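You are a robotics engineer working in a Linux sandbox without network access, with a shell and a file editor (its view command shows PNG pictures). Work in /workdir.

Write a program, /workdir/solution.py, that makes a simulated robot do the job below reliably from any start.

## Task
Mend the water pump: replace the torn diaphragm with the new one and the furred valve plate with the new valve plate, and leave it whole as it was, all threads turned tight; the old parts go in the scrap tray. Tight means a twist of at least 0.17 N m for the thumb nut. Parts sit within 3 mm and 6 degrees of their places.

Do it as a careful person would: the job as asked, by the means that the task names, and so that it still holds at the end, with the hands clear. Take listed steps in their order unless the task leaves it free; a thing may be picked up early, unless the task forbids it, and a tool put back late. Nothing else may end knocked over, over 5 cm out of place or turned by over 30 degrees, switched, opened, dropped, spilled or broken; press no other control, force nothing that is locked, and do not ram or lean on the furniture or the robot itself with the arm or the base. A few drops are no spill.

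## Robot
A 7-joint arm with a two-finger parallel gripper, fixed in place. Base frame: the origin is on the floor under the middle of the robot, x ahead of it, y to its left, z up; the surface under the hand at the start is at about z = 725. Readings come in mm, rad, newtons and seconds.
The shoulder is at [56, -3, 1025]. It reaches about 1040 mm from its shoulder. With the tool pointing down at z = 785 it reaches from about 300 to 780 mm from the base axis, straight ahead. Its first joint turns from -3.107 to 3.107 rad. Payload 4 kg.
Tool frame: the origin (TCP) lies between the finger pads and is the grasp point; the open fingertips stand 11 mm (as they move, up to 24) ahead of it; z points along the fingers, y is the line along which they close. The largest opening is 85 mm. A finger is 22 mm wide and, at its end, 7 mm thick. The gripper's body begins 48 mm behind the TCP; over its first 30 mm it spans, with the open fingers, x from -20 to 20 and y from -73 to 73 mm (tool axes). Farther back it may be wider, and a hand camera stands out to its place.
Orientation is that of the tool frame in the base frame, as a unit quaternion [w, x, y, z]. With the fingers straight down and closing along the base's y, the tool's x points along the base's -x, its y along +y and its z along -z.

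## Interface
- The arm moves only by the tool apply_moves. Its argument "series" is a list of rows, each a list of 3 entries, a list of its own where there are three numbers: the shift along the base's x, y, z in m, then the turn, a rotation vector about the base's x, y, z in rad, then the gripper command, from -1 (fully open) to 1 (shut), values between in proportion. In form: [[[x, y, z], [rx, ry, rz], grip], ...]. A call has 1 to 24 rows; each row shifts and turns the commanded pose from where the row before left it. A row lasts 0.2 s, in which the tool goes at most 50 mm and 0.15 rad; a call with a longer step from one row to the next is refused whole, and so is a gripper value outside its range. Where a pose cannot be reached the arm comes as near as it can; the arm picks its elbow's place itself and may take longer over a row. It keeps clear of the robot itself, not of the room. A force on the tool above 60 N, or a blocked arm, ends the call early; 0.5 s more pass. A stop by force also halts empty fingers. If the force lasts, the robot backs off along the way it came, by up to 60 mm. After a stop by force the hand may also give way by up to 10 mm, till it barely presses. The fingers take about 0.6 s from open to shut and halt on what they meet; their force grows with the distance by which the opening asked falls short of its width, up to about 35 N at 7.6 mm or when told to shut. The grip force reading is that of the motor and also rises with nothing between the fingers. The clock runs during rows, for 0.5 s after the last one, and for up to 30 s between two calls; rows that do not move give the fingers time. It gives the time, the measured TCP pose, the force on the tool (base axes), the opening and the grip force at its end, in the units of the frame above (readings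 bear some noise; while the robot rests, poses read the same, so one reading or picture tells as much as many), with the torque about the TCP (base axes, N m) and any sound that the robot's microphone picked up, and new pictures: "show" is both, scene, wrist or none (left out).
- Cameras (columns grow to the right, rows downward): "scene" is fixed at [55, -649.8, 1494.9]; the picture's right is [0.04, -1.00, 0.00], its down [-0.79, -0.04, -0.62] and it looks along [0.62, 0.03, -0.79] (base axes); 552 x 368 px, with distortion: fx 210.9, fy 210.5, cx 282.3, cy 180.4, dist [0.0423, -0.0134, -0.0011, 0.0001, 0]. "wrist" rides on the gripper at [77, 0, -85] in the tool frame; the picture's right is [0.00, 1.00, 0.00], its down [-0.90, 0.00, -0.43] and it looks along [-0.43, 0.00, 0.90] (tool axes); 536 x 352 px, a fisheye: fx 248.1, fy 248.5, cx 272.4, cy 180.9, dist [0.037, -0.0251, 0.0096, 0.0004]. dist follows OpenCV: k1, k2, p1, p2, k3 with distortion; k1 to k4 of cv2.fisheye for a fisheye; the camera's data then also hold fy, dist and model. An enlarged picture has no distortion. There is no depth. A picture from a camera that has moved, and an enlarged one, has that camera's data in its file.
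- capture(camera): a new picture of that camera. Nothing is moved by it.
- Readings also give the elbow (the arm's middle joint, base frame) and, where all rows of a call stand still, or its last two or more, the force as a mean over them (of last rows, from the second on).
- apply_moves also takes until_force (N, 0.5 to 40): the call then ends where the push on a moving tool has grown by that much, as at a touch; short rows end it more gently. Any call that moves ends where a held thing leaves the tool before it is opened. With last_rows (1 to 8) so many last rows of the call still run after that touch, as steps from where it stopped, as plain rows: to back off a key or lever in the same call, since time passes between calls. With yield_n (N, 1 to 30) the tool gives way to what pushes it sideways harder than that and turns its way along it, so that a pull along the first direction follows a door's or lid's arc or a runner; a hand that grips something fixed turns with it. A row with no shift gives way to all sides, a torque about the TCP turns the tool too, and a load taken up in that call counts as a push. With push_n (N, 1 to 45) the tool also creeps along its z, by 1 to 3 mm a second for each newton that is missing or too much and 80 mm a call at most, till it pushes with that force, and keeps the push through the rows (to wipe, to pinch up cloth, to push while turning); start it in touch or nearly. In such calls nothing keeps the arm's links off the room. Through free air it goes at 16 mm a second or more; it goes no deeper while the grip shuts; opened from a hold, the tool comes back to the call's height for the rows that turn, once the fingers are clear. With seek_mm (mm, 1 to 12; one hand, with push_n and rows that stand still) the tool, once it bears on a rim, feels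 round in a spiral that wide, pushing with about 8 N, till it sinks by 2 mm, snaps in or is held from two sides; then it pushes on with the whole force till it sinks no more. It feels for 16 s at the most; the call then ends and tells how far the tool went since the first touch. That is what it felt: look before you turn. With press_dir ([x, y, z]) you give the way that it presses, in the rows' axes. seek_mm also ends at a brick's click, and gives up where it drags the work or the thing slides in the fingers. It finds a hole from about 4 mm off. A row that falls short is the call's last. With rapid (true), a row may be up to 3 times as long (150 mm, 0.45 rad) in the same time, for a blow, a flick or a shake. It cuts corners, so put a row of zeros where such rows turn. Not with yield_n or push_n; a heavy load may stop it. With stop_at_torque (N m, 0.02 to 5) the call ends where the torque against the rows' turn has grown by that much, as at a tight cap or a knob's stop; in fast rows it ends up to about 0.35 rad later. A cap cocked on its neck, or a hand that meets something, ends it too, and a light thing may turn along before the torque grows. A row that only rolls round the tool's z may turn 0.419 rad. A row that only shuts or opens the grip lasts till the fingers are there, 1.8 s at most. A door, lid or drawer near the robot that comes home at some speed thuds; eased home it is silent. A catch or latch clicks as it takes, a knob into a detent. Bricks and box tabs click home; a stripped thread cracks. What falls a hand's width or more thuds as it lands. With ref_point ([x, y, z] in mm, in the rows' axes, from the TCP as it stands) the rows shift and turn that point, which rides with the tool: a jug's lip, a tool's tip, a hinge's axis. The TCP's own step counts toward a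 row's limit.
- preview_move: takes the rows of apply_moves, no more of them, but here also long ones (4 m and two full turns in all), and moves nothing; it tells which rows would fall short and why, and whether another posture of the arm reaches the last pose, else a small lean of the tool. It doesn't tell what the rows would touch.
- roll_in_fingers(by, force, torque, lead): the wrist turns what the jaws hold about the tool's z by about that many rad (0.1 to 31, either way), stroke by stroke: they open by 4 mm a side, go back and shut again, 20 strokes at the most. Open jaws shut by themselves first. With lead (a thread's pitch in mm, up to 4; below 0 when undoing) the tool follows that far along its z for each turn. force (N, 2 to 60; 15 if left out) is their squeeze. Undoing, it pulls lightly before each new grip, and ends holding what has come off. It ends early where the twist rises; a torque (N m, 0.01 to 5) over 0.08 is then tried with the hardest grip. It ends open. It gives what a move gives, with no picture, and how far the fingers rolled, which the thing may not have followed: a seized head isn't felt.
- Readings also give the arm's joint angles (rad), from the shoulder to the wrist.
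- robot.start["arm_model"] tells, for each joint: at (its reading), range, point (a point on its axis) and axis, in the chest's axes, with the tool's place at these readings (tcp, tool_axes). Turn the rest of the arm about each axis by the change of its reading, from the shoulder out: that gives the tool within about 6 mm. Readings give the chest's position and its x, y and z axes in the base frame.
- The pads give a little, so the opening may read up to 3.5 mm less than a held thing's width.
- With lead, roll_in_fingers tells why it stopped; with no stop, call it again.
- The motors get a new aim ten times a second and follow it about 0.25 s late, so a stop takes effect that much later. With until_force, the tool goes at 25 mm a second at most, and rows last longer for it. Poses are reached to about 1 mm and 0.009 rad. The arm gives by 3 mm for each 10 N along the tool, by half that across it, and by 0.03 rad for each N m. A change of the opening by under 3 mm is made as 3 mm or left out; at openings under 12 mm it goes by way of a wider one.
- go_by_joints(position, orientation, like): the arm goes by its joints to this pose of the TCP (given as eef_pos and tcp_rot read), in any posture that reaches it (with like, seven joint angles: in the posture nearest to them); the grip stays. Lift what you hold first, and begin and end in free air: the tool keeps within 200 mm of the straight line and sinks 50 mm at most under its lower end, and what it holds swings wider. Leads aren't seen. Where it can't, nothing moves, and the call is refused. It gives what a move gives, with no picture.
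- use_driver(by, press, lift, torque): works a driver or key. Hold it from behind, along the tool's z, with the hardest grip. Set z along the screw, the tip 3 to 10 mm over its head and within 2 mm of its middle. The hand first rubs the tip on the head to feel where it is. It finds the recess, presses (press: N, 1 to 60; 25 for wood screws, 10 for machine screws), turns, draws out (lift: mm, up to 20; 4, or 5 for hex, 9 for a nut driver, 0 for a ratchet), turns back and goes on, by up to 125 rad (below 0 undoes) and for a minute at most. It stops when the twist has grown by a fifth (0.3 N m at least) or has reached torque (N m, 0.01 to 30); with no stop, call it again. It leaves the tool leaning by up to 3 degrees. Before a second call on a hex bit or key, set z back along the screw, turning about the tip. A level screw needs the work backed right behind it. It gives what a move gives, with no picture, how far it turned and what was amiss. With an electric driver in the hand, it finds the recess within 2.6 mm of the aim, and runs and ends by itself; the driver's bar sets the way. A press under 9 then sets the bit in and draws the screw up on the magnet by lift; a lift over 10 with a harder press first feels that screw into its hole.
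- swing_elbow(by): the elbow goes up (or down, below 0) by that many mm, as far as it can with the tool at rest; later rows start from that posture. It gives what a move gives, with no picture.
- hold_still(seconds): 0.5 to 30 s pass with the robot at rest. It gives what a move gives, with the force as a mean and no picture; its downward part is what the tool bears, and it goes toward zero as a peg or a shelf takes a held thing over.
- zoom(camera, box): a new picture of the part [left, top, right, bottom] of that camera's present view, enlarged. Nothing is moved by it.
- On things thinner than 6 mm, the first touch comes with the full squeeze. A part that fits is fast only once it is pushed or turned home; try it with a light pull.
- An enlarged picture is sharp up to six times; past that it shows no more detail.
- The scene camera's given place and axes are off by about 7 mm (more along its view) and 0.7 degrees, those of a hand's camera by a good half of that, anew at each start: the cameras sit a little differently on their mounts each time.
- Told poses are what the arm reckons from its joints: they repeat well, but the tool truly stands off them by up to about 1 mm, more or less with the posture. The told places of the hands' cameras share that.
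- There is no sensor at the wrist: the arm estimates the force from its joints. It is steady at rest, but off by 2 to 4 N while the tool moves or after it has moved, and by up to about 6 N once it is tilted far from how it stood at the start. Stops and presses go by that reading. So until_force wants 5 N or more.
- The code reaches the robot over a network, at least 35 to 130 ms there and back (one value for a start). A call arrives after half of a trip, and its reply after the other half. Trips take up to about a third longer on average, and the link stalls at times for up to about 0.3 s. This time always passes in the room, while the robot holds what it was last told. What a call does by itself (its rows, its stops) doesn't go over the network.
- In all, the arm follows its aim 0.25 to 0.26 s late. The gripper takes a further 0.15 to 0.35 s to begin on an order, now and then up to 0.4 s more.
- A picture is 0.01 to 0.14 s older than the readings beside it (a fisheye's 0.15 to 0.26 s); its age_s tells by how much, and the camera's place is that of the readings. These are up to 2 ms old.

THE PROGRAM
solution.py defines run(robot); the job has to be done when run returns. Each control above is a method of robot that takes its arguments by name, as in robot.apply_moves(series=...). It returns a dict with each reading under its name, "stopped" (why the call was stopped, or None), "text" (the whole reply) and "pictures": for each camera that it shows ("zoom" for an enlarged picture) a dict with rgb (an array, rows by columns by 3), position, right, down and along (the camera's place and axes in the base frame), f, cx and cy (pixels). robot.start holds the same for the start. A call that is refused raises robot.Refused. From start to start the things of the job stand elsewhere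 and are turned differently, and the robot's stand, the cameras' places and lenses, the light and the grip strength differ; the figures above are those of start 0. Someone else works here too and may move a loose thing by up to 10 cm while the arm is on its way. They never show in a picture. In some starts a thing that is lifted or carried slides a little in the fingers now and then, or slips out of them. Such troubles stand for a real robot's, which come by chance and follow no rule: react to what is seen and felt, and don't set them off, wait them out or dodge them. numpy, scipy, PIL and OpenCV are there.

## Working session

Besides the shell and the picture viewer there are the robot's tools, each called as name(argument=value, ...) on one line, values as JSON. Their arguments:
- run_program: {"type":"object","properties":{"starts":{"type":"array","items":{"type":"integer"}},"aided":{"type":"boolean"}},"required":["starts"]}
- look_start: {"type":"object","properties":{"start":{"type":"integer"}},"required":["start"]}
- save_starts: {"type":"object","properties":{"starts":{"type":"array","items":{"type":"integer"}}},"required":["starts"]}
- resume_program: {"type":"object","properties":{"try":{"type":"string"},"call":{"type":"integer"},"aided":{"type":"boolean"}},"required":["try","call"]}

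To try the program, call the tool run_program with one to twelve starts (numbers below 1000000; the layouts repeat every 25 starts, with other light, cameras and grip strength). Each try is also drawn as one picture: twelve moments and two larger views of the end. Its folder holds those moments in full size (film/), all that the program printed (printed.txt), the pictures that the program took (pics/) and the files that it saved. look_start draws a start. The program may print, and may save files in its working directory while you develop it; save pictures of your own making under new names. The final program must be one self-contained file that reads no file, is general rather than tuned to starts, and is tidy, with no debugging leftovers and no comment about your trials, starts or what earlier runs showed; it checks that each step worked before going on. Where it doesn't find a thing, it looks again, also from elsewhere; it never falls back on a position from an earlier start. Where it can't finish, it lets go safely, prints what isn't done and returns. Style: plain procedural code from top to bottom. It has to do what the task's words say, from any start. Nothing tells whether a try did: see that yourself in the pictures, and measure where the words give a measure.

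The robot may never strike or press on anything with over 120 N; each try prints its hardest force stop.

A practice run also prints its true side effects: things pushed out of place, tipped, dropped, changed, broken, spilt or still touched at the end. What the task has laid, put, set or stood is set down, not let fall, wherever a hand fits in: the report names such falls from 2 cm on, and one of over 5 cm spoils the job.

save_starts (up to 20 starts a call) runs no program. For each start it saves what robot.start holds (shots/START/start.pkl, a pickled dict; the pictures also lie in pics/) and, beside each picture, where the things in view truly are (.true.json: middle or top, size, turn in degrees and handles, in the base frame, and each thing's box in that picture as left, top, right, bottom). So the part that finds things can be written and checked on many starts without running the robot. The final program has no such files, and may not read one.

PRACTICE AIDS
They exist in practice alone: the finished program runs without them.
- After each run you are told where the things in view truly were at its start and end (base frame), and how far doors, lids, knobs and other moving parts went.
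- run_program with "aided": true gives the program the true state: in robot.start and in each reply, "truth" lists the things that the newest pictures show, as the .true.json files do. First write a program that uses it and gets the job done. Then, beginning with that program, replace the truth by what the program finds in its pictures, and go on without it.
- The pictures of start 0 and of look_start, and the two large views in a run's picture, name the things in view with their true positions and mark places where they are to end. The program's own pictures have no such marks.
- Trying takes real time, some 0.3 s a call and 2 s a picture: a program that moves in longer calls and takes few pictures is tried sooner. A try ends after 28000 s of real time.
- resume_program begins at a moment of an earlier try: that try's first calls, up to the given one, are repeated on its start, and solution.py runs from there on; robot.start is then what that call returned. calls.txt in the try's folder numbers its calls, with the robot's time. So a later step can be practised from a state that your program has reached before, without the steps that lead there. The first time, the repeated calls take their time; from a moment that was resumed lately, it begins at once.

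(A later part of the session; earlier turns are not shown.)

View /workdir/pics/m.png

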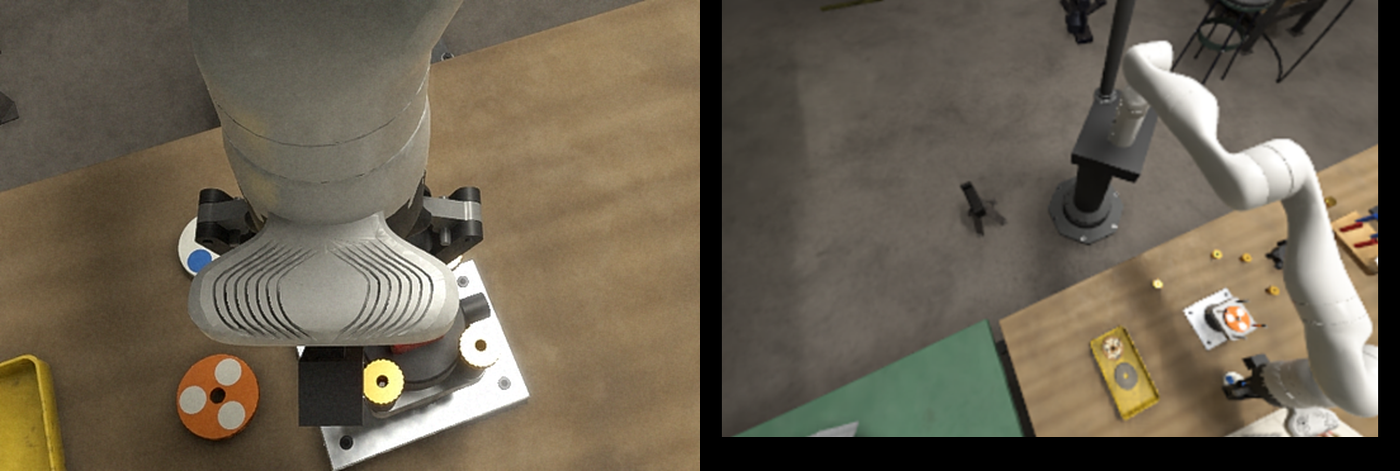

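```bash
cd /workdir && wc -l src/*.py && cat src/a_shapes.py src/b_fit.py
```

```text
  297 src/a_shapes.py
  151 src/b_fit.py
  140 src/c_move.py
  355 src/d_see.py
  359 src/e_handle.py
  263 src/f_job.py
 1565 total
"""Mend the water pump: fit a new diaphragm and valve plate and close it again.

Lengths are in mm, angles in rad. A pose is a 4 x 4 matrix; a thing's frame
lies in the middle of its underside. Things are found by fitting the edges of
their shapes to pictures, and the same shapes keep the hand clear of them.
"""
from types import SimpleNamespace as Record

import cv2
import numpy as np
from scipy.optimize import least_squares
from scipy.spatial.transform import Rotation

UP = np.array([0.0, 0.0, 1.0])
NONE = np.zeros(3)
TURN = 2 * np.pi
CORNERS = np.array([[1, 1], [-1, -1], [1, -1], [-1, 1]])  # crosswise order

SHOULDER = np.array([60.0, 0.0, 1024.7])
UPPER_ARM, FOREARM, WRIST_TO_TCP = 420.8, 314.4, 309.5
LONGEST_STRETCH = 722.0  # from the shoulder to the wrist
WRIST_STOP = 2.85  # how far the last joint is rolled either way
WIDEST = 85.0
ROUGH_TABLE = 725.0
CELL = 2.5  # of the table's map
FLANGE_TOP, PIN_TOP, STUD_TOP, STUD_OFFSET = 82.0, 100.0, 126.0, 30.0
BOSS_TOP, BLOCK_TOP, TRAY_FLOOR = 33.0, 50.0, 4.0
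THREAD_LENGTH, PITCH = 6.0, 1.0
TIGHT = 0.21  # N m: what the task asks, and some for the noise of the reading

arm = Record()
room = Record()


class Stuck(Exception):
    """A step could not be done."""


class Slipped(Exception):
    """The held thing has left the fingers."""


# ---------------------------------------------------------------- geometry

def pose(place=NONE, turn=NONE):
    matrix = np.eye(4)
    matrix[:3, :3] = Rotation.from_rotvec(turn).as_matrix()
    matrix[:3, 3] = place
    return matrix


def shifted(frame, by, turn=NONE):
    """The pose shifted along the base's axes and turned about its own origin."""
    result = frame.copy()
    result[..., :3, :3] = Rotation.from_rotvec(turn).as_matrix() @ frame[..., :3, :3]
    result[..., :3, 3] += by
    return result


def apply(frame, points):
    return points @ frame[:3, :3].T + frame[:3, 3]


def length(vectors):
    return np.linalg.norm(vectors, axis=-1)


def unit(vectors):
    return vectors / (length(vectors)[..., None] + 1e-12)


def wrapped(angle, period=TURN):
    return (angle + period / 2) % period - period / 2


def level(angle):
    return np.array([np.cos(angle), np.sin(angle), 0.0])


def bearing(vector):
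    return np.arctan2(vector[1], vector[0])


def turn_between(first, second):
    return Rotation.from_matrix(second[:3, :3] @ first[:3, :3].T).as_rotvec()


def downward(heading, lean=0.0, place=NONE):
    """A hand with its camera toward `heading`, and its fingers leaning that way."""
    return pose(place, UP * heading) @ np.diag([1, -1, -1, 1]) @ pose(turn=[0, lean, 0])


def tilt(frame):
    return np.arccos(np.clip(frame[..., 2, 2], -1, 1))


def grid(centre, reach, step):
    """Points of a level square; rows run along y and columns along x."""
    line = step * np.arange(-round(reach / step), round(reach / step) + 1)
    x, y = np.meshgrid(line, line)
    return np.stack([x, y, 0 * x], -1) + centre


# ------------------------------------------------------------------ shapes

def prism(half, span, at=(0, 0), corner=None, wall=np.inf, frame=np.eye(4), edged=True):
    """A rod, tube or round-cornered block that runs along z over `span`."""
    half = np.array([*np.broadcast_to(half, 2), (span[1] - span[0]) / 2], float)
    return Record(frame=frame @ pose([*at, sum(span) / 2]), half=half, wall=wall,
                  corner=half[0] if corner is None else corner, edged=edged)


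def disc_shape(height):
    spots = [prism(9.5, (height, height), 17.6 * level(TURN * (k / 3 + 1 / 4))[:2])
             for k in range(3)]
    return [prism(29, (0, height), wall=23.5)] + spots


MOTOR_SHAPE = (
    [prism((75, 55), (0, 6.3), corner=0.5), prism(36, (6, 66)),
     prism(39.8, (66, FLANGE_TOP), corner=8),
     prism(5, (FLANGE_TOP, 97.5)), prism(3, (PIN_TOP, PIN_TOP))]
    + [prism(4.9, (7, 7), corner * (60.5, 40.5)) for corner in CORNERS]
    + [prism(2.9, (FLANGE_TOP, 125), corner * STUD_OFFSET) for corner in CORNERS]
    + [prism(2, (STUD_TOP, STUD_TOP), corner * STUD_OFFSET) for corner in CORNERS])
HEAD_SHAPE = (
    [prism(32.7, (0, 29.5)), prism((16.8, 14), (29.5, 49.2), corner=2.8),
     prism(8.5, (-51.5, 51.5), wall=4, frame=pose([0, 0, 15], [0, TURN / 4, 0]))]
    + [prism(9, (0, BOSS_TOP), corner * STUD_OFFSET, wall=5.6) for corner in CORNERS])
NUT_SHAPE = [prism(12.1, (15, 25), wall=8.7), prism(8, (0, 15), wall=4.6)]
TRAY_SHAPE = [prism((52.5, 90), (27.5, 27.5), corner=10, wall=3),
              prism((52.5, 90), (0, 28), corner=10, wall=3, edged=False),
              prism((50, 87.5), (0, 12), corner=8, wall=3, edged=False),
              prism((50, 87.5), (0, TRAY_FLOOR), corner=8, edged=False)]


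def fingertip(opening):
    """How far the fingertips stand ahead of the TCP."""
    return np.interp(opening, [0, 25, 34, 58, 72, WIDEST], [24, 23.7, 23, 19.3, 15.7, 11])


def hand_shape(opening):
    tip, side = fingertip(opening), opening / 2
    shape = [prism((20, 45 + opening / 3), (-78, -48), corner=8),
             prism((38, 46), (-142, -78), corner=30), prism(46, (-310, -142)),
             prism((85, 22), (-120, -78), (10, 0), corner=2),
             prism((24, 50), (-175, -135), (54, 0), corner=15)]
    for sign in (1, -1):
        shape += [prism((11, 3.6), (tip - 38, tip), (0, sign * (side + 3.6)), corner=0.5),
                  prism((14, 9), (tip - 46, tip - 35), (0, sign * (side + 9)), corner=2),
                  prism((20, 16), (-48, tip - 46), (0, sign * (side + 14)), corner=4)]
    return shape


def placed(shape, frame):
    return [Record(**{**vars(solid), "frame": frame @ solid.frame}) for solid in shape]


def rim(solid, spacing, inset=0.0):
    """Points round the solid's middle section, with their outward normals."""
    angles = np.arange(0.5, 129) * TURN / 128
    normals = np.stack([np.cos(angles), np.sin(angles), 0 * angles], -1)
    points = np.sign(normals) * (solid.half - solid.corner) + (solid.corner - inset) * normals
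    run_up = np.concatenate([[0], np.cumsum(length(np.diff(points, axis=0)))])
    marks = np.linspace(0, run_up[-1], max(16, int(run_up[-1] / spacing)), endpoint=False)
    both = np.stack([np.interp(marks, run_up, column)
                     for column in np.hstack([points, normals]).T], -1)
    return both[:, :3], both[:, 3:]


def skin(solids):
    """Points all over the sides of the solids."""
    points = []
    for solid in solids:
        spacing = 4 + solid.half[:2].min() / 5
        ring = rim(solid, spacing)[0]
        for height in np.linspace(-1, 1, 2 + int(2 * solid.half[2] / spacing)):
            points.append(apply(solid.frame, ring + UP * height * solid.half[2]))
    return np.concatenate(points)


def distance(solids, points, limit=30.0):
    """Signed distance from each point to the nearest solid, up to `limit`."""
    flat = points.reshape(-1, 3)
    squares = np.einsum("ij,ij->i", flat, flat)
    nearest = np.full(len(flat), float(limit))
    for solid in solids:
        middle = solid.frame[:3, 3]
        close = np.flatnonzero(squares - 2 * (flat @ middle) + middle @ middle
                               < (length(solid.half) + limit) ** 2)
        x, y, z = (np.abs((flat[close] - middle) @ solid.frame[:3, :3]) - solid.half).T
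        side = beyond(x + solid.corner, y + solid.corner) - solid.corner
        side = np.maximum(side, -side - solid.wall)
        nearest[close] = np.minimum(nearest[close], beyond(side, z))
    return nearest.reshape(points.shape[:-1])


def beyond(a, b):
    """Signed distance from a right-angled corner, given those from its faces."""
    return np.hypot(np.maximum(a, 0), np.maximum(b, 0)) + np.minimum(np.maximum(a, b), 0)


def edges(solids, eye, screens=()):
    """Points and directions along the edges of the solids that the eye sees."""
    points, directions = [], []
    for solid in (solid for solid in solids if solid.edged):
        spacing = 1.2 + solid.half[:2].min() / 20
        local_eye = (eye - solid.frame[:3, 3]) @ solid.frame[:3, :3]
        height = solid.half[2]
        ring, normals = rim(solid, spacing)
        lines = [(ring + UP * z, np.cross(UP, normals)) for z in {height, -height}]
        facing = np.sum((local_eye - ring) * normals, -1) > 0
        rise = np.arange(1 - height, height, spacing)[:, None] * UP
        lines += [(point + rise, UP + 0 * rise) for point in ring[facing != np.roll(facing, 1)]]
        if np.isfinite(solid.wall):
            ring, normals = rim(solid, spacing, solid.wall)
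            lines.append((ring + UP * np.sign(local_eye[2]) * height, np.cross(UP, normals)))
        points += [apply(solid.frame, line[0]) for line in lines]
        directions += [line[1] @ solid.frame[:3, :3].T for line in lines]
    points, directions = np.concatenate(points), np.concatenate(directions)
    from_point, from_eye = np.linspace(1, 12, 32) ** 2, -np.arange(40.0, 140, 8)
    for steps in (from_point[:6], from_point[6:], from_eye):
        whole = length(eye - points)[:, None]
        steps = np.where(steps > 0, steps, whole + steps)
        rays = points[:, None] + unit(eye - points)[:, None] * steps[..., None]
        free = distance([*solids, *screens], rays, 0.0) > -0.2
        seen = np.all(free | (steps < 1) | (steps > whole - 30), axis=1)
        points, directions = points[seen], directions[seen]
    return points, directions


# ------------------------------------------------------------------ things

def new_thing(name, shape, colour, patch, period, width=0.0, waist=0.0, **more):
    """A thing not yet found.

    colour: its tint against the table's, and the spread; patch: how wide that shows.
    period: the turn after which it looks the same; lying: its tilt when on its side.
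    width, waist, sides: how wide it is gripped, how high, and from where.
    sure: the share of its edges that must show; doubt: what is let off in poor light.
    on: the thing that it moves with.
    """
    points = skin(shape)
    middle = UP * points[:, 2].max() / 2
    thing = Record(name=name, shape=shape, colour=colour, patch=patch, period=period,
                   width=width, waist=waist, skin=points, middle=middle,
                   radius=length(points - middle).max(), sides=np.arange(24) * TURN / 24,
                   lying=TURN / 4, soft=False, sure=0.5, doubt=0.0, pose=None, on=None)
    vars(thing).update(more)
    room.things.append(thing)
    return thing


def new_disc(name, height, colour, **more):
    return new_thing(name, disc_shape(height), colour, 50, TURN / 3, 58, height / 2, **more)


def centre(thing):
    return apply(thing.pose, thing.middle)


def askew(thing):
    return tilt(thing.pose) > 0.04


def others(*but):
    return [thing for thing in room.things
            if thing.pose is not None and not any(thing is left_out for left_out in but)]


def solids_of(things):
    return [solid for thing in things for solid in placed(thing.shape, thing.pose)]


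def obstacles(*but):
    return room.furniture + solids_of(others(arm.held, *but))


def riders(thing):
    """The thing and all that moves with it."""
    return [thing] + [part for part in others() if part.on is thing]


def put(thing, frame):
    change = frame @ np.linalg.inv(thing.pose)
    for part in riders(thing):
        part.pose = change @ part.pose


def lay_flat(thing, height):
    put(thing, pose([*thing.pose[:2, 3], height], UP * bearing(thing.pose[:3, 0])))


def whole_shape(thing):
    return placed(solids_of(riders(thing)), np.linalg.inv(thing.pose))


# -------------------------------------------------- fitting shapes to pictures

NO_FIT = Record(share=0.0, merit=0.0)
STANDING = (4, 4, 0.4, 0.003, 0.003, 0.1)  # plays, as fine_pose takes them
LOOSE = (5, 5, 5, 0.18, 0.18, 0.18)


def view_of(picture, mount=np.eye(4)):
    told = pose(picture["position"])
    axes = np.stack([picture["right"], picture["down"], picture["along"]], -1)
    told[:3, :3] = Rotation.from_matrix(axes).as_matrix()
    shade = cv2.GaussianBlur(np.log(picture["rgb"].astype(np.float32) + 30), (0, 0), 1.2)
    slope = [cv2.Sobel(shade, -1, 1, 0), cv2.Sobel(shade, -1, 0, 1)]
    grain = 0.02 + 3 * np.median(np.sqrt((slope[0] ** 2 + slope[1] ** 2).sum(-1)))
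    return Record(picture=picture, told=told, frame=told @ mount, screens=[],
                  slope=[part / grain for part in slope])


def project(picture, camera, points):
    """Pixels of the points, by the lens of `picture` at the pose `camera`."""
    x, y, z = np.moveaxis((points - camera[:3, 3]) @ camera[:3, :3], -1, 0)
    x, y = x / np.maximum(z, 1), y / np.maximum(z, 1)
    if picture.get("model") == "fisheye":
        radius = np.hypot(x, y) + 1e-9
        angle = np.arctan(radius)
        scale = angle * np.polyval([*picture["dist"][::-1], 1], angle ** 2) / radius
        x, y = x * scale, y * scale
    elif "dist" in picture:
        scale = np.polyval([*picture["dist"][1::-1], 1], np.minimum(x * x + y * y, 4))
        x, y = x * scale, y * scale
    return np.stack([picture["cx"] + picture["f"] * x,
                     picture["cy"] + picture.get("fy", picture["f"]) * y], -1)


def sample(image, pixels):
    return cv2.remap(image, pixels.astype(np.float32), None, cv2.INTER_LINEAR)


def within(picture, pixels, margin):
    size = np.array(picture["rgb"].shape[1::-1])
    return np.all((pixels >= margin) & (pixels <= size - 1 - margin), axis=-1)


def pixels_per_mm(view, point):
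    return view.picture["f"] / max(20, (point - view.frame[:3, 3]) @ view.frame[:3, 2])


def outline(view, shape, frame, screens):
    """The shape's edge points in this view, their pixels and their normals there."""
    points, directions = edges(placed(shape, frame), view.frame[:3, 3], [*view.screens, *screens])
    pixels = project(view.picture, view.frame, points)
    normals = unit(project(view.picture, view.frame, points + directions) - pixels)[:, ::-1]
    keep = within(view.picture, pixels, 3)
    return points[keep], pixels[keep], normals[keep] * (1, -1)


def rough_poses(view, shape, guesses, reach, screens, count):
    """Slide each guess about by up to `reach`; give the poses that lie best on edges."""
    step = max(1.0, reach / 12)
    across, down = view.slope
    field = np.stack([(across ** 2 - down ** 2).sum(-1), 2 * (across * down).sum(-1)], -1)
    field /= (across ** 2 + down ** 2).sum(-1)[..., None] + 1
    field = cv2.GaussianBlur(field, (0, 0), 0.6 * step * pixels_per_mm(view, guesses[0][:3, 3]))
    shifts = grid(NONE, reach, step).reshape(-1, 3)
    found = []
    for guess in guesses:
        points, _, normals = outline(view, shape, guess, screens)
        if len(points) < 20:
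            continue
        x, y = normals.T
        seen = sample(field, project(view.picture, view.frame, points + shifts[:, None]))
        scores = (seen[..., 0] @ (x * x - y * y) + seen[..., 1] @ (2 * x * y)) / (len(points) + 30)
        found.append((scores.max(), shifted(guess, shifts[scores.argmax()])))
    return [frame for _, frame in sorted(found, key=lambda item: -item[0])[:count]]


def nearest_edges(view, shape, frame, width, screens):
    """Pair the shape's edge points with the picture's edges up to `width` mm away."""
    points, pixels, normals = outline(view, shape, frame, screens)
    if len(points) == 0:
        return None
    scale = pixels_per_mm(view, points.mean(0))
    offsets = np.linspace(-1, 1, 41) * max(3.0, width * scale)
    line = pixels[:, None] + normals[:, None] * offsets[:, None]
    across, down = (sample(part, line) for part in view.slope)
    x, y = normals.T[..., None, None]
    strength = length(across * x + down * y) - 0.7 * length(across * y - down * x)
    peaks = np.zeros(strength.shape, bool)
    peaks[:, 1:-1] = strength[:, 1:-1] >= np.maximum(strength[:, 2:], strength[:, :-2])
    strength = np.maximum(strength, 0) * peaks
    best = (np.sqrt(strength) * (1 - 0.5 * (offsets / offsets[-1]) ** 2)).argmax(1)
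    each = np.arange(len(points))
    return Record(view=view, points=apply(np.linalg.inv(frame), points), pixels=line[each, best],
                  normals=normals / scale, near=max(0.45, 1.2 / scale),
                  weights=1 - 1 / (1 + strength[each, best] ** 2))


def misfit(pair, frame, camera):
    """How far, in mm, each edge point lies from its edge in the picture."""
    pixels = project(pair.view.picture, camera, apply(frame, pair.points))
    return np.sum((pixels - pair.pixels) * pair.normals, -1)


def fine_pose(views, shape, guess, play, screens=(), camera_play=(0,) * 6, widths=(2.5, 1.4, 0.8)):
    """Fit the pose, and if asked the camera's mount, to the edges in the views.

    A play tells how far each shift and turn is likely to be off. The result's share
    is how much of the shape's edges was found; its merit also counts their length.
    """
    plays = np.array([*play, *camera_play], float)
    free = np.flatnonzero(plays)

    def poses(values):
        change = np.zeros(12)
        change[free] = values * plays[free]
        return shifted(guess, change[:3], change[3:6]), pose(change[6:9], change[9:])

    def residuals(values):
        frame, mount = poses(values)
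        off = np.concatenate([misfit(pair, frame, pair.camera @ mount) for pair in pairs])
        robust = np.sign(off) * np.sqrt(np.log1p((4 * off / width) ** 2))
        return np.concatenate([robust * weights * trust, values])

    values = np.zeros(len(free))
    frame, mount = poses(values)
    for width in widths:
        pairs = []
        for view in views:
            moved = Record(**{**vars(view), "frame": view.frame @ mount})
            pair = nearest_edges(moved, shape, frame, width, screens)
            if pair:
                pair.camera = view.frame
                pairs.append(pair)
        if not pairs:
            return NO_FIT
        weights = np.concatenate([pair.weights for pair in pairs])
        trust = np.sqrt(40 * len(pairs) / (weights @ weights + 40))
        values = least_squares(residuals, values, max_nfev=12).x
        frame, mount = poses(values)
    hits = np.concatenate([np.abs(misfit(pair, frame, pair.camera @ mount)) < pair.near
                           for pair in pairs])
    share = (hits @ weights) / (len(hits) + 10)
    return Record(share=share, merit=(share - 0.4) * len(hits), pose=frame, mount=mount)


def best_fit(view, shape, guesses, reach, play, screens=(), count=3):
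    fits = [fine_pose([view], shape, rough, play, screens)
            for rough in rough_poses(view, shape, guesses, reach, screens, count)]
    return max(fits, key=lambda fit: fit.share, default=NO_FIT)
```

```bash
cd /workdir && cat src/c_move.py
```

```text
# ------------------------------------------------------------------ moving

def read(reply):
    w, x, y, z = reply["tcp_rot"]
    arm.hand = pose(reply["eef_pos"], Rotation.from_quat([x, y, z, w]).as_rotvec())
    arm.opening = reply["grip_width"]
    arm.roll = reply["joint angles"][6]
    if arm.held:
        arm.held.pose = arm.hand @ arm.in_hand
    return reply


def follow(path, **stops):
    """Send the hand through the poses, a row for each; tell whether it wasn't stopped."""
    for first in range(0, len(path), 24):
        poses = [arm.aim, *path[first:first + 24]]
        rows = [[np.round((after - before)[:3, 3] / 1000, 8).tolist(),
                 np.round(turn_between(before, after), 8).tolist(),
                 float(1 - 2 * arm.asked / WIDEST)] for before, after in zip(poses, poses[1:])]
        stopped = read(arm.robot.apply_moves(series=rows, **stops))["stopped"]
        arm.aim = arm.hand if stopped else poses[-1]
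        if arm.held and ("left the tool" in str(stopped) or arm.opening < arm.held.width / 2):
            arm.held = None
            raise Slipped("a part slipped out of the fingers")
        if stopped:
            return False
    return True


def posture(hands):
    """The arm's stretch, and its wrist's bend and roll, at these poses of the hand."""
    x, y, z, place = (hands[..., :3, k] for k in range(4))
    wrist = place - WRIST_TO_TCP * z - SHOULDER
    stretch = length(wrist)
    cosine = (FOREARM ** 2 + stretch ** 2 - UPPER_ARM ** 2) / (2 * FOREARM * stretch)
    slope = (np.arcsin(wrist[..., 2] / stretch) - np.arccos(np.clip(cosine, -1, 1)))[..., None]
    forearm = unit(wrist * (1, 1, 0)) * np.cos(slope) + UP * np.sin(slope)
    along_x, along_y, along_z = (np.sum(forearm * axis, -1) for axis in (x, y, z))
    return stretch, np.arccos(np.clip(along_z, -1, 1)), np.arctan2(along_y, along_x)


def strain(hands):
    """How awkward these poses are for the arm; infinite where it can't take them."""
    stretch, bend, roll = posture(hands)
    possible = (stretch < LONGEST_STRETCH - 3) & (stretch > 290) & (bend < 1.95) & (bend > 0.15)
    cost = 0.06 * roll ** 2 + 0.004 * np.maximum(stretch - 700, 0)
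    return np.where(possible & (np.abs(roll) < 2.6), cost, np.inf)


def way(start, end, step=35.0):
    """Poses along the straight line, rolling the way round that the wrist allows."""
    axis = np.cross(start[:3, 2], end[:3, 2])
    swing = unit(axis) * np.arctan2(length(axis), start[:3, 2] @ end[:3, 2])
    twist = turn_between(shifted(start, NONE, swing), end) @ end[:3, 2]
    shift = (end - start)[:3, 3]

    def poses(angle):
        count = int(max(length(shift) / step, np.hypot(angle, length(swing)) / 0.14)) + 1
        return [shifted(start @ pose(turn=UP * angle * part), shift * part, swing * part)
                for part in np.linspace(0, 1, count + 1)]

    last_roll = np.unwrap([arm.roll, *posture(np.array(poses(twist)))[2]])[-1]
    return poses(twist + last_roll - wrapped(last_roll))[1:]


def glide(target, step=35.0, **stops):
    return follow(way(arm.aim, target, step), **stops)


def rise(by, step=35.0, **stops):
    return glide(shifted(arm.aim, UP * by), step, **stops)


def set_jaws(opening):
    arm.asked = opening
    follow([arm.aim])


def settle(target):
    """Go to a pose close by and nudge the hand till its fingertips truly are there."""
    glide(target, 12)
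    for _ in range(5):
        off = apply(target, UP * 25) - apply(arm.hand, UP * 25)
        turn = turn_between(arm.hand, target)
        if length(off * (1, 1, 0.5)) < 0.45 and length(turn) < 0.012:
            break
        glide(shifted(arm.aim, 0.7 * off, 0.5 * turn))
    if length((target - arm.hand)[:3, 3]) > 4:
        raise Stuck("the arm does not get to where it should")
    arm.aim = target


def gaps(hands, points, solids):
    """How near the points, riding on each of the hands, come to the solids."""
    hands = np.array(hands)
    riding = points @ np.swapaxes(hands[:, :3, :3], 1, 2) + hands[:, None, :3, 3]
    return distance(solids, riding, 20).min(1)


def raised(hand, height):
    """The hand at that height, drawn in as far as the arm's reach demands."""
    hand = shifted(hand, UP * max(0, height - hand[2, 3]))
    wrist = apply(hand, -UP * WRIST_TO_TCP) - SHOULDER
    excess = length(wrist[:2]) - np.sqrt(LONGEST_STRETCH ** 2 - wrist[2] ** 2)
    return shifted(hand, -max(0, excess) * unit(wrist * (1, 1, 0)))


def route(target, points, least):
    """The legs up, across and down to the target, as low as is well clear of all."""
    solids = obstacles()
    lowest = max(arm.aim[2, 3], target[2, 3], least)
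    for height in np.arange(lowest, max(lowest + 1, room.table + 340), 12):
        ups = [way(arm.aim, start, 10) + way(start, raised(start, height), 10)
               for start in (arm.aim, arm.aim @ pose(-UP * 45))]
        straight, backward = (gaps(up, points, solids).min() for up in ups)
        start = arm.aim @ pose(-UP * 45) if straight < min(3, backward - 1) else arm.aim
        stops = [arm.aim, start, raised(start, height), raised(target, height), target]
        if gaps([stops[2], *way(stops[2], stops[3], 10)], points, solids).min() > 12:
            break
    legs = [way(a, b) + [b] if np.abs(a - b).max() > 1e-6 else []
            for a, b in zip(stops, stops[1:])]
    return legs[0] + legs[1], legs[2] + legs[3]


def travel(target, opening=None):
    """Go to a pose anywhere; the jaws take up the opening on the way."""
    opening = arm.asked if opening is None else opening
    points = np.concatenate([skin(hand_shape(arm.opening)),
                             apply(arm.in_hand, arm.held.skin) if arm.held
                             else skin(hand_shape(opening))])
    for least in (0, room.table + 250, room.table + 320):
        up, onward = route(target, points, least)
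        if follow(up):
            arm.asked = opening
            if follow(onward + [target]) and length((target - arm.hand)[:3, 3]) < 7:
                return
        arm.aim = arm.hand
    raise Stuck("the arm's way is blocked")
```

```bash
cd /workdir && cat src/d_see.py
```

```text
# ----------------------------------------------------------------- looking

def wrist_view(picture):
    view = view_of(picture, arm.mount)
    view.hand = view.told @ np.linalg.inv(arm.camera)
    view.screens = placed(hand_shape(arm.opening), view.hand)
    return view


def wide_view(camera="wrist"):
    picture = arm.robot.capture(camera=camera)["pictures"][camera]
    return wrist_view(picture) if camera == "wrist" else view_of(picture)


def close_view(point, radius, camera="wrist"):
    """An enlarged picture of what lies within `radius` of the point."""
    lens = arm.robot.start["pictures"][camera]
    frame = arm.hand @ arm.camera @ arm.mount if camera == "wrist" else view_of(lens).frame
    ray = unit(point - frame[:3, 3])
    sides = unit(np.cross(ray, frame[:3, :2].T))
    pixels = project(lens, frame, point + radius * np.concatenate([sides, -sides]))
    size = np.array(lens["rgb"].shape[1::-1])
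    low = np.clip(pixels.min(0), 0, size - 24)
    high = np.clip(pixels.max(0), low + 24, size)
    box = [int(edge) for edge in (*low, *high)]
    picture = arm.robot.zoom(camera=camera, box=box)["pictures"]["zoom"]
    return wrist_view(picture) if camera == "wrist" else view_of(picture)


def look_from(eye, point):
    """Take the hand's camera to `eye`, facing the point; tell whether the arm can."""
    outward = bearing(eye - SHOULDER)
    hands = np.array([downward(outward + aside, lean) for aside in np.arange(-1.5, 1.6, 0.5)
                      for lean in np.arange(-0.2, 0.9, 0.1)])
    hands[:, :3, 3] = eye - hands[:, :3, :3] @ arm.camera[:3, 3]
    past_fingers = unit(arm.camera[:3, 2] + UP)
    costs = strain(hands) + 8 * (1 - hands[:, :3, :3] @ past_fingers @ unit(point - eye))
    costs[gaps(hands, skin(hand_shape(WIDEST)), obstacles()) < 15] = np.inf
    if costs.min() > 2:
        return False
    travel(hands[costs.argmin()], WIDEST)
    return True


def tints(view, points):
    """Redness, yellowness and brightness at the points, against those of the table."""
    pixels = project(view.picture, view.frame, points)
    colours = cv2.blur(sample(view.picture["rgb"], pixels).astype(np.float32), (3, 3))
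    red, green, blue = np.moveaxis(np.log(colours + 8), -1, 0)
    result = np.stack([red - green, green - blue, green], -1) - room.tint
    seen = within(view.picture, pixels, 2) & (colours.max(-1) > 40)
    return np.where(seen[..., None], result, np.nan)


def sightings(view, thing, points, likelihood, count):
    """The places among the points that show the thing's colour, likeliest first."""
    known = np.zeros(view.picture["rgb"].shape[:2], np.float32)
    for other in others(*riders(thing)):
        pixels = project(view.picture, view.frame, apply(other.pose, other.skin))
        cv2.fillConvexPoly(known, cv2.convexHull(np.int32(pixels)), 1)
    known = sample(known, project(view.picture, view.frame, points))
    match = length(tints(view, points)[..., :2] - thing.colour[:2]) < thing.colour[2]
    share, unexplained = (
        cv2.GaussianBlur(np.float32(match * (likelihood > 0) * weight), (0, 0), thing.patch / 3 / CELL)
        for weight in (1, 1 - 0.9 * known))
    scores = (share > 0.12) * (np.minimum(unexplained, 0.25) + 0.25 * unexplained) * likelihood
    found = []
    while scores.max() > 0 and len(found) < count:
        found.append(points[np.unravel_index(scores.argmax(), scores.shape)])
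        scores[length(points - found[-1]) < 0.8 * thing.patch + 8] = 0
    return found


def spins(thing, coarseness=4.0):
    """Turns about the thing's own axis, `coarseness` mm apart at its rim."""
    return [pose(turn=UP * angle)
            for angle in np.arange(0, thing.period + 1e-6, coarseness / thing.radius)]


def at_rest(thing, frame, eye):
    """Mend a fitted pose by how the thing must rest: in a stance of its own, on something."""
    middle = apply(frame, thing.middle)
    for slope in (0, thing.lying, np.pi):
        if abs(slope - tilt(frame)) < 2.5 / thing.radius:
            turn = unit(np.cross(UP, frame[:3, 2])) * (slope - tilt(frame))
            frame = pose(middle, turn) @ pose(-middle) @ frame
    points = apply(frame, thing.skin)
    feet = points[points[:, 2] < points[:, 2].min() + 1.5]
    shifts = unit(middle - eye) * np.arange(-10, 10, 0.3)[:, None]
    free = distance(obstacles(thing), feet + shifts[:, None]).min(1) > 0
    return shifted(frame, next(iter(shifts[1:][free[:-1] & ~free[1:]]), NONE))


def refresh(thing, view=None, reach=12):
    """Fit the thing anew near where it was; tell whether it is there."""
    view = view or close_view(centre(thing), 0.9 * thing.radius + reach + 3)
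    guesses = [shifted(thing.pose, NONE, UP * aside / thing.radius) for aside in (0, -5, 5)]
    fit = best_fit(view, whole_shape(thing), guesses, reach, LOOSE if askew(thing) else STANDING,
                   solids_of(others(*riders(thing))), 2)
    if fit.share < thing.sure - thing.doubt:
        return False
    put(thing, at_rest(thing, fit.pose, view.frame[:3, 3]) if askew(thing) else fit.pose)
    return True


def resting(thing, turn, height, eye, point):
    """The thing, so turned, resting at that height with its middle on the line of sight."""
    around = apply(turn, thing.skin - thing.middle)
    along = (height - around[:, 2].min() - eye[2]) / (point - eye)[2]
    return pose(eye + along * (point - eye)) @ turn @ pose(-thing.middle)


def plausible(thing, frame, eye):
    """Whether the thing could be there: not in the air, in another, or just a known twin."""
    ray = unit(apply(frame, thing.middle) - eye)
    twins = [other for other in others() if other.width == thing.width
             and length(np.cross(centre(other) - eye, ray)) < 7
             and (other.name == thing.name or other.on is not room.pump)]
    return not twins and -7 < distance(obstacles(), apply(frame, thing.skin)).min() < 6


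def fits_at(thing, point, anyhow):
    """Fits of the thing along the line of sight to the point: upright, or lying anyhow."""
    view = close_view(point, (1.5 if anyhow else 1.1) * thing.radius + 25)
    eye = view.frame[:3, 3]
    ray = np.linspace(eye, point, 200)
    heights = [room.table]
    stances = [spins(thing)]
    if anyhow:
        for hit in ray[distance(obstacles(), ray) < 0][:1]:
            heights += [hit[2], hit[2] + 25] if hit[2] > room.table + 30 else []
        for slopes in ([np.pi], [thing.lying], [0.35, 0.75, np.pi - 0.35, np.pi - 0.75]):
            stances.append([pose(turn=UP * heading) @ pose(turn=[slope, 0, 0]) @ spin
                            for slope in slopes for spin in spins(thing, 14)
                            for heading in np.arange(0, TURN, 0.22 / (np.sin(slope) + 0.02))])
    nearby = solids_of(other for other in others()
                       if length(ray - centre(other)).min() < other.radius + thing.radius)
    fits = [best_fit(view, thing.shape, [resting(thing, turn, height, eye, point) for turn in turns],
                     min(24, 1.2 * thing.radius), LOOSE if anyhow else STANDING, nearby)
            for height in heights for turns in stances]
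    fits = [fit for fit in fits if fit.share > thing.sure + 0.03]
    for fit in fits if anyhow else ():
        fit.pose = at_rest(thing, fit.pose, eye)
    return [fit for fit in fits if plausible(thing, fit.pose, eye)]


def find(thing, near, anyhow):
    """Search the table for a thing, from above `near` and then from all round."""
    was, thing.pose, thing.on = thing.pose, None, None
    near = np.array([near[0], near[1], room.table])
    likelihood = room.top * np.exp(-length(room.cells - near) / (1000 if was is None else 250))
    outward = bearing(near - SHOULDER)
    for aside, away, count in ((np.pi, 60, 4), (-1.7, 190, 6), (1.7, 190, 9),
                               (0, 90, 25), (np.pi, 230, 25), (-2.4, 120, 25)):
        if not look_from(near + away * level(outward + aside) + UP * 350, near):
            continue
        for point in sightings(wide_view(), thing, room.cells + thing.middle, likelihood, count):
            fits = fits_at(thing, point, anyhow)
            if fits:
                found = max(fits, key=lambda fit: fit.merit).pose
                thing.pose = found if was is None else was
                put(thing, min(found @ alike(thing),
                               key=lambda option: length(turn_between(option, thing.pose))))
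                return
    raise Stuck(f"the {thing.name} is nowhere to be seen")


def find_moved_pump():
    pump, place = room.pump, centre(room.pump)
    for aside in (np.pi, 1.7, -1.7):
        if look_from(place + 80 * level(bearing(place - SHOULDER) + aside) + UP * 330, place):
            guesses = [shifted(pump.pose, shift, UP * angle) for angle in np.arange(-0.6, 0.7, 0.1)
                       for shift in grid(NONE, 80, 80).reshape(-1, 3)]
            fit = best_fit(close_view(place, 220), whole_shape(pump), guesses, 40, STANDING)
            if fit.share > pump.sure:
                put(pump, fit.pose)
                return
    raise Stuck("the pump is nowhere to be seen")


def find_again(thing):
    """Search, from higher up, for a thing that did not show where it was."""
    place, base = centre(thing), thing.on
    if thing is room.pump:
        find_moved_pump()
    else:
        find(thing, place, thing is not room.tray)
    if length(centre(thing) - place) < 3:
        thing.on, thing.doubt = base, min(0.18, thing.doubt + 0.06)


def alike(thing):
    """The turns about its own axis that leave the thing looking the same."""
    count = round(TURN / thing.period) if thing.period else 24
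    return np.array([pose(turn=UP * TURN * k / count) for k in range(count)])


# ------------------------------------------------------ getting to know the room

def set_table(height):
    room.table = height
    room.furniture = [prism(3000, (height - 200, height), edged=False)]


def spot_pump(camera):
    """Places where this camera may be seeing the pump, best first."""
    pump = room.pump
    view = wide_view(camera)
    points = grid(SHOULDER * (1, 1, 0) + UP * (room.table + FLANGE_TOP + BLOCK_TOP), 900, CELL)
    in_reach = np.abs(length((points - SHOULDER)[..., :2]) - 580) < 300
    fits = []
    for point in sightings(view, pump, points, in_reach, 9):
        close = close_view(point - UP * 35, 105, camera)
        foot = pose(point - UP * (FLANGE_TOP + BLOCK_TOP))
        fits.append(best_fit(close, whole_shape(pump), [foot @ spin for spin in spins(pump, 9)],
                             24, (10, 10, 10, 0.015, 0.015, 0.1)))
        if fits[-1].share > 0.5:
            break
    return sorted((fit for fit in fits if fit.share > 0.25), key=lambda fit: -fit.share)


def find_pump():
    """Find the pump with the hand's camera, first where the scene camera suggests."""
    outward = bearing(arm.hand[:3, 3] - SHOULDER)
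    places = [fit.pose[:3, 3] for fit in spot_pump("scene")[:2]]
    places += [SHOULDER + 580 * level(outward + aside) for aside in (0, 0.7, -0.7, 1.4, -1.4)]
    for x, y, _ in places:
        place = np.array([x, y, room.table])
        if look_from(place - 90 * level(bearing(place - SHOULDER)) + UP * 420, place):
            for fit in spot_pump("wrist")[:1]:
                if fit.share > room.pump.sure:
                    put(room.pump, pose(fit.pose[:3, 3], UP * bearing(fit.pose[:3, 0])))
                    return
    raise Stuck("the pump is nowhere to be seen")


def feel_height():
    """Touch the top of the pump head, to learn the table's height; tell whether it was met."""
    top = apply(room.pump.pose, UP * (FLANGE_TOP + BLOCK_TOP))
    travel(downward(bearing(top - SHOULDER), 0, top + UP * (fingertip(16) + 28)), 16)
    touches = []
    for step in (2.5, 1.0, 1.0, 1.0):
        if rise(top[2] + fingertip(16) - 20 - arm.aim[2, 3], step, until_force=6):
            break
        touches.append(arm.hand[2, 3] - fingertip(16))
        rise(4)
        if len(touches) > 1 and abs(touches[-1] - touches[-2]) < 1:
            put(room.pump, shifted(room.pump.pose, UP * (touches[-1] - top[2])))
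            set_table(room.pump.pose[2, 3])
            return True
    return False


def calibrate():
    """Learn from pictures all round the pump how the camera sits; tell whether they agree."""
    pump, shape = room.pump, whole_shape(room.pump)
    top = apply(pump.pose, UP * STUD_TOP)
    views, seen = [], []
    for k, aside in enumerate((-2.5, -1.25, 0, 1.25, 2.5)):
        hand = downward(bearing(top - SHOULDER) + aside, 0, top + UP * (65, 80)[k % 2])
        travel(raised(hand @ pose([-25, (20, -25)[k % 2], 0]), 0), WIDEST)
        follow([arm.aim])
        view = close_view(top, 66)
        fit = best_fit(view, shape, [shifted(pump.pose, UP * up) for up in (-6, 0, 6)], 22,
                       (6, 6, 6, 0.02, 0.02, 0.04))
        if fit.share > pump.sure:
            views.append(view)
            seen.append(np.linalg.inv(view.frame) @ fit.pose)
    if len(views) < 4:
        return False
    marks = np.array([[*corner * STUD_OFFSET, z] for corner in CORNERS for z in (60, 140)])

    def guess(values):
        return shifted(pump.pose, [*values[6:8], 0], UP * values[8]), pose(values[:3], values[3:6])

    def disagreement(values):
        frame, mount = guess(values)
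        return np.concatenate([50 * values[3:6]] + [
            (apply(view.told @ mount @ sight, marks) - apply(frame, marks)).ravel()
            for view, sight in zip(views, seen)])

    frame, mount = guess(least_squares(disagreement, np.zeros(9), loss="soft_l1").x)
    for view in views:
        view.frame = view.told @ mount
    fit = fine_pose(views, shape, frame, (3, 3, 0, 0, 0, 0.03),
                    camera_play=(3, 3, 3, 0.01, 0.01, 0.01), widths=(1.5, 0.8))
    if fit.share < pump.sure:
        return False
    put(pump, fit.pose)
    arm.mount = mount @ fit.mount
    return True


def measure_pump():
    for _ in range(3):
        find_pump()
        if feel_height() and calibrate():
            return
    raise Stuck("the pump could not be measured")


def map_table():
    """Map where the table is bare, and note the leaflet that leans behind the work."""
    foot = room.pump.pose[:3, 3]
    outward = level(bearing(foot - SHOULDER))
    room.cells = grid(foot, 550, CELL)
    from_pump = length(room.cells - foot)
    bare, paper = np.zeros((2, *from_pump.shape), bool)
    for eye, aim in ((-90, -140), (0, 100)):
        if look_from(foot + eye * outward + UP * 400, foot + aim * outward):
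            seen = tints(wide_view(), room.cells)
            usual = np.nanmedian(seen[(from_pump > 110) & (from_pump < 190)], axis=0)
            room.tint = room.tint + usual
            seen -= usual
            bare |= (length(seen[..., :2]) < 0.11) & (seen[..., 2] > -0.8)
            paper |= (length(seen[..., :2] + (0.14, 0.19)) < 0.13) & (seen[..., 2] > 0.1)
    bare = largest_patch(cv2.medianBlur(np.uint8(bare), 5))
    if bare.sum() * CELL ** 2 < 250 ** 2:
        raise Stuck("no bare table is to be seen")
    room.space = CELL * cv2.distanceTransform(np.uint8(bare), cv2.DIST_L2, 5)
    room.top = hull(bare)
    paper = np.uint8(paper & (from_pump > 100) & ((room.cells - foot) @ outward > -50))
    paper = cv2.morphologyEx(paper, cv2.MORPH_CLOSE, np.ones((5, 5), np.uint8))
    leaflet = largest_patch(paper)
    if leaflet.sum() * CELL ** 2 > 120 ** 2:
        room.top &= ~hull(note_leaflet(leaflet, bearing(outward)))


def largest_patch(mask):
    _, labels = cv2.connectedComponents(mask, connectivity=4)
    return labels == 1 + np.bincount(labels.ravel(), minlength=2)[1:].argmax()


def hull(mask):
    filled = np.zeros(mask.shape, np.uint8)
    return cv2.fillConvexPoly(filled, cv2.convexHull(cv2.findNonZero(np.uint8(mask))), 1) > 0


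def note_leaflet(mask, outward):
    """Stand a leaning board on the straight near edge of the mask; give its cells."""
    points = room.cells[mask]
    lines = []
    for angle in outward + np.arange(-0.8, 0.8, 0.01):
        counts, bounds = np.histogram(points @ level(angle), np.arange(0, 1500, 2 * CELL))
        steps = counts[2:] - 3 * counts[:-2]
        lines.append((steps.max(), angle, bounds[steps.argmax() + 1]))
    _, angle, near = max(lines)
    behind, along = room.cells @ level(angle) - near, room.cells @ level(angle + TURN / 4)
    ends = np.percentile(along[mask & (behind > 0) & (behind < 25)], [0.5, 99.5])
    foot = near * level(angle) + ends.mean() * level(angle + TURN / 4) + UP * room.table
    room.furniture.append(prism((20, np.ptp(ends) / 2 + 10), (0, 300), (20, 0), corner=0.5,
                                frame=pose(foot, UP * angle) @ pose(turn=[0, 0.44, 0])))
    return mask & (behind > 0)
```

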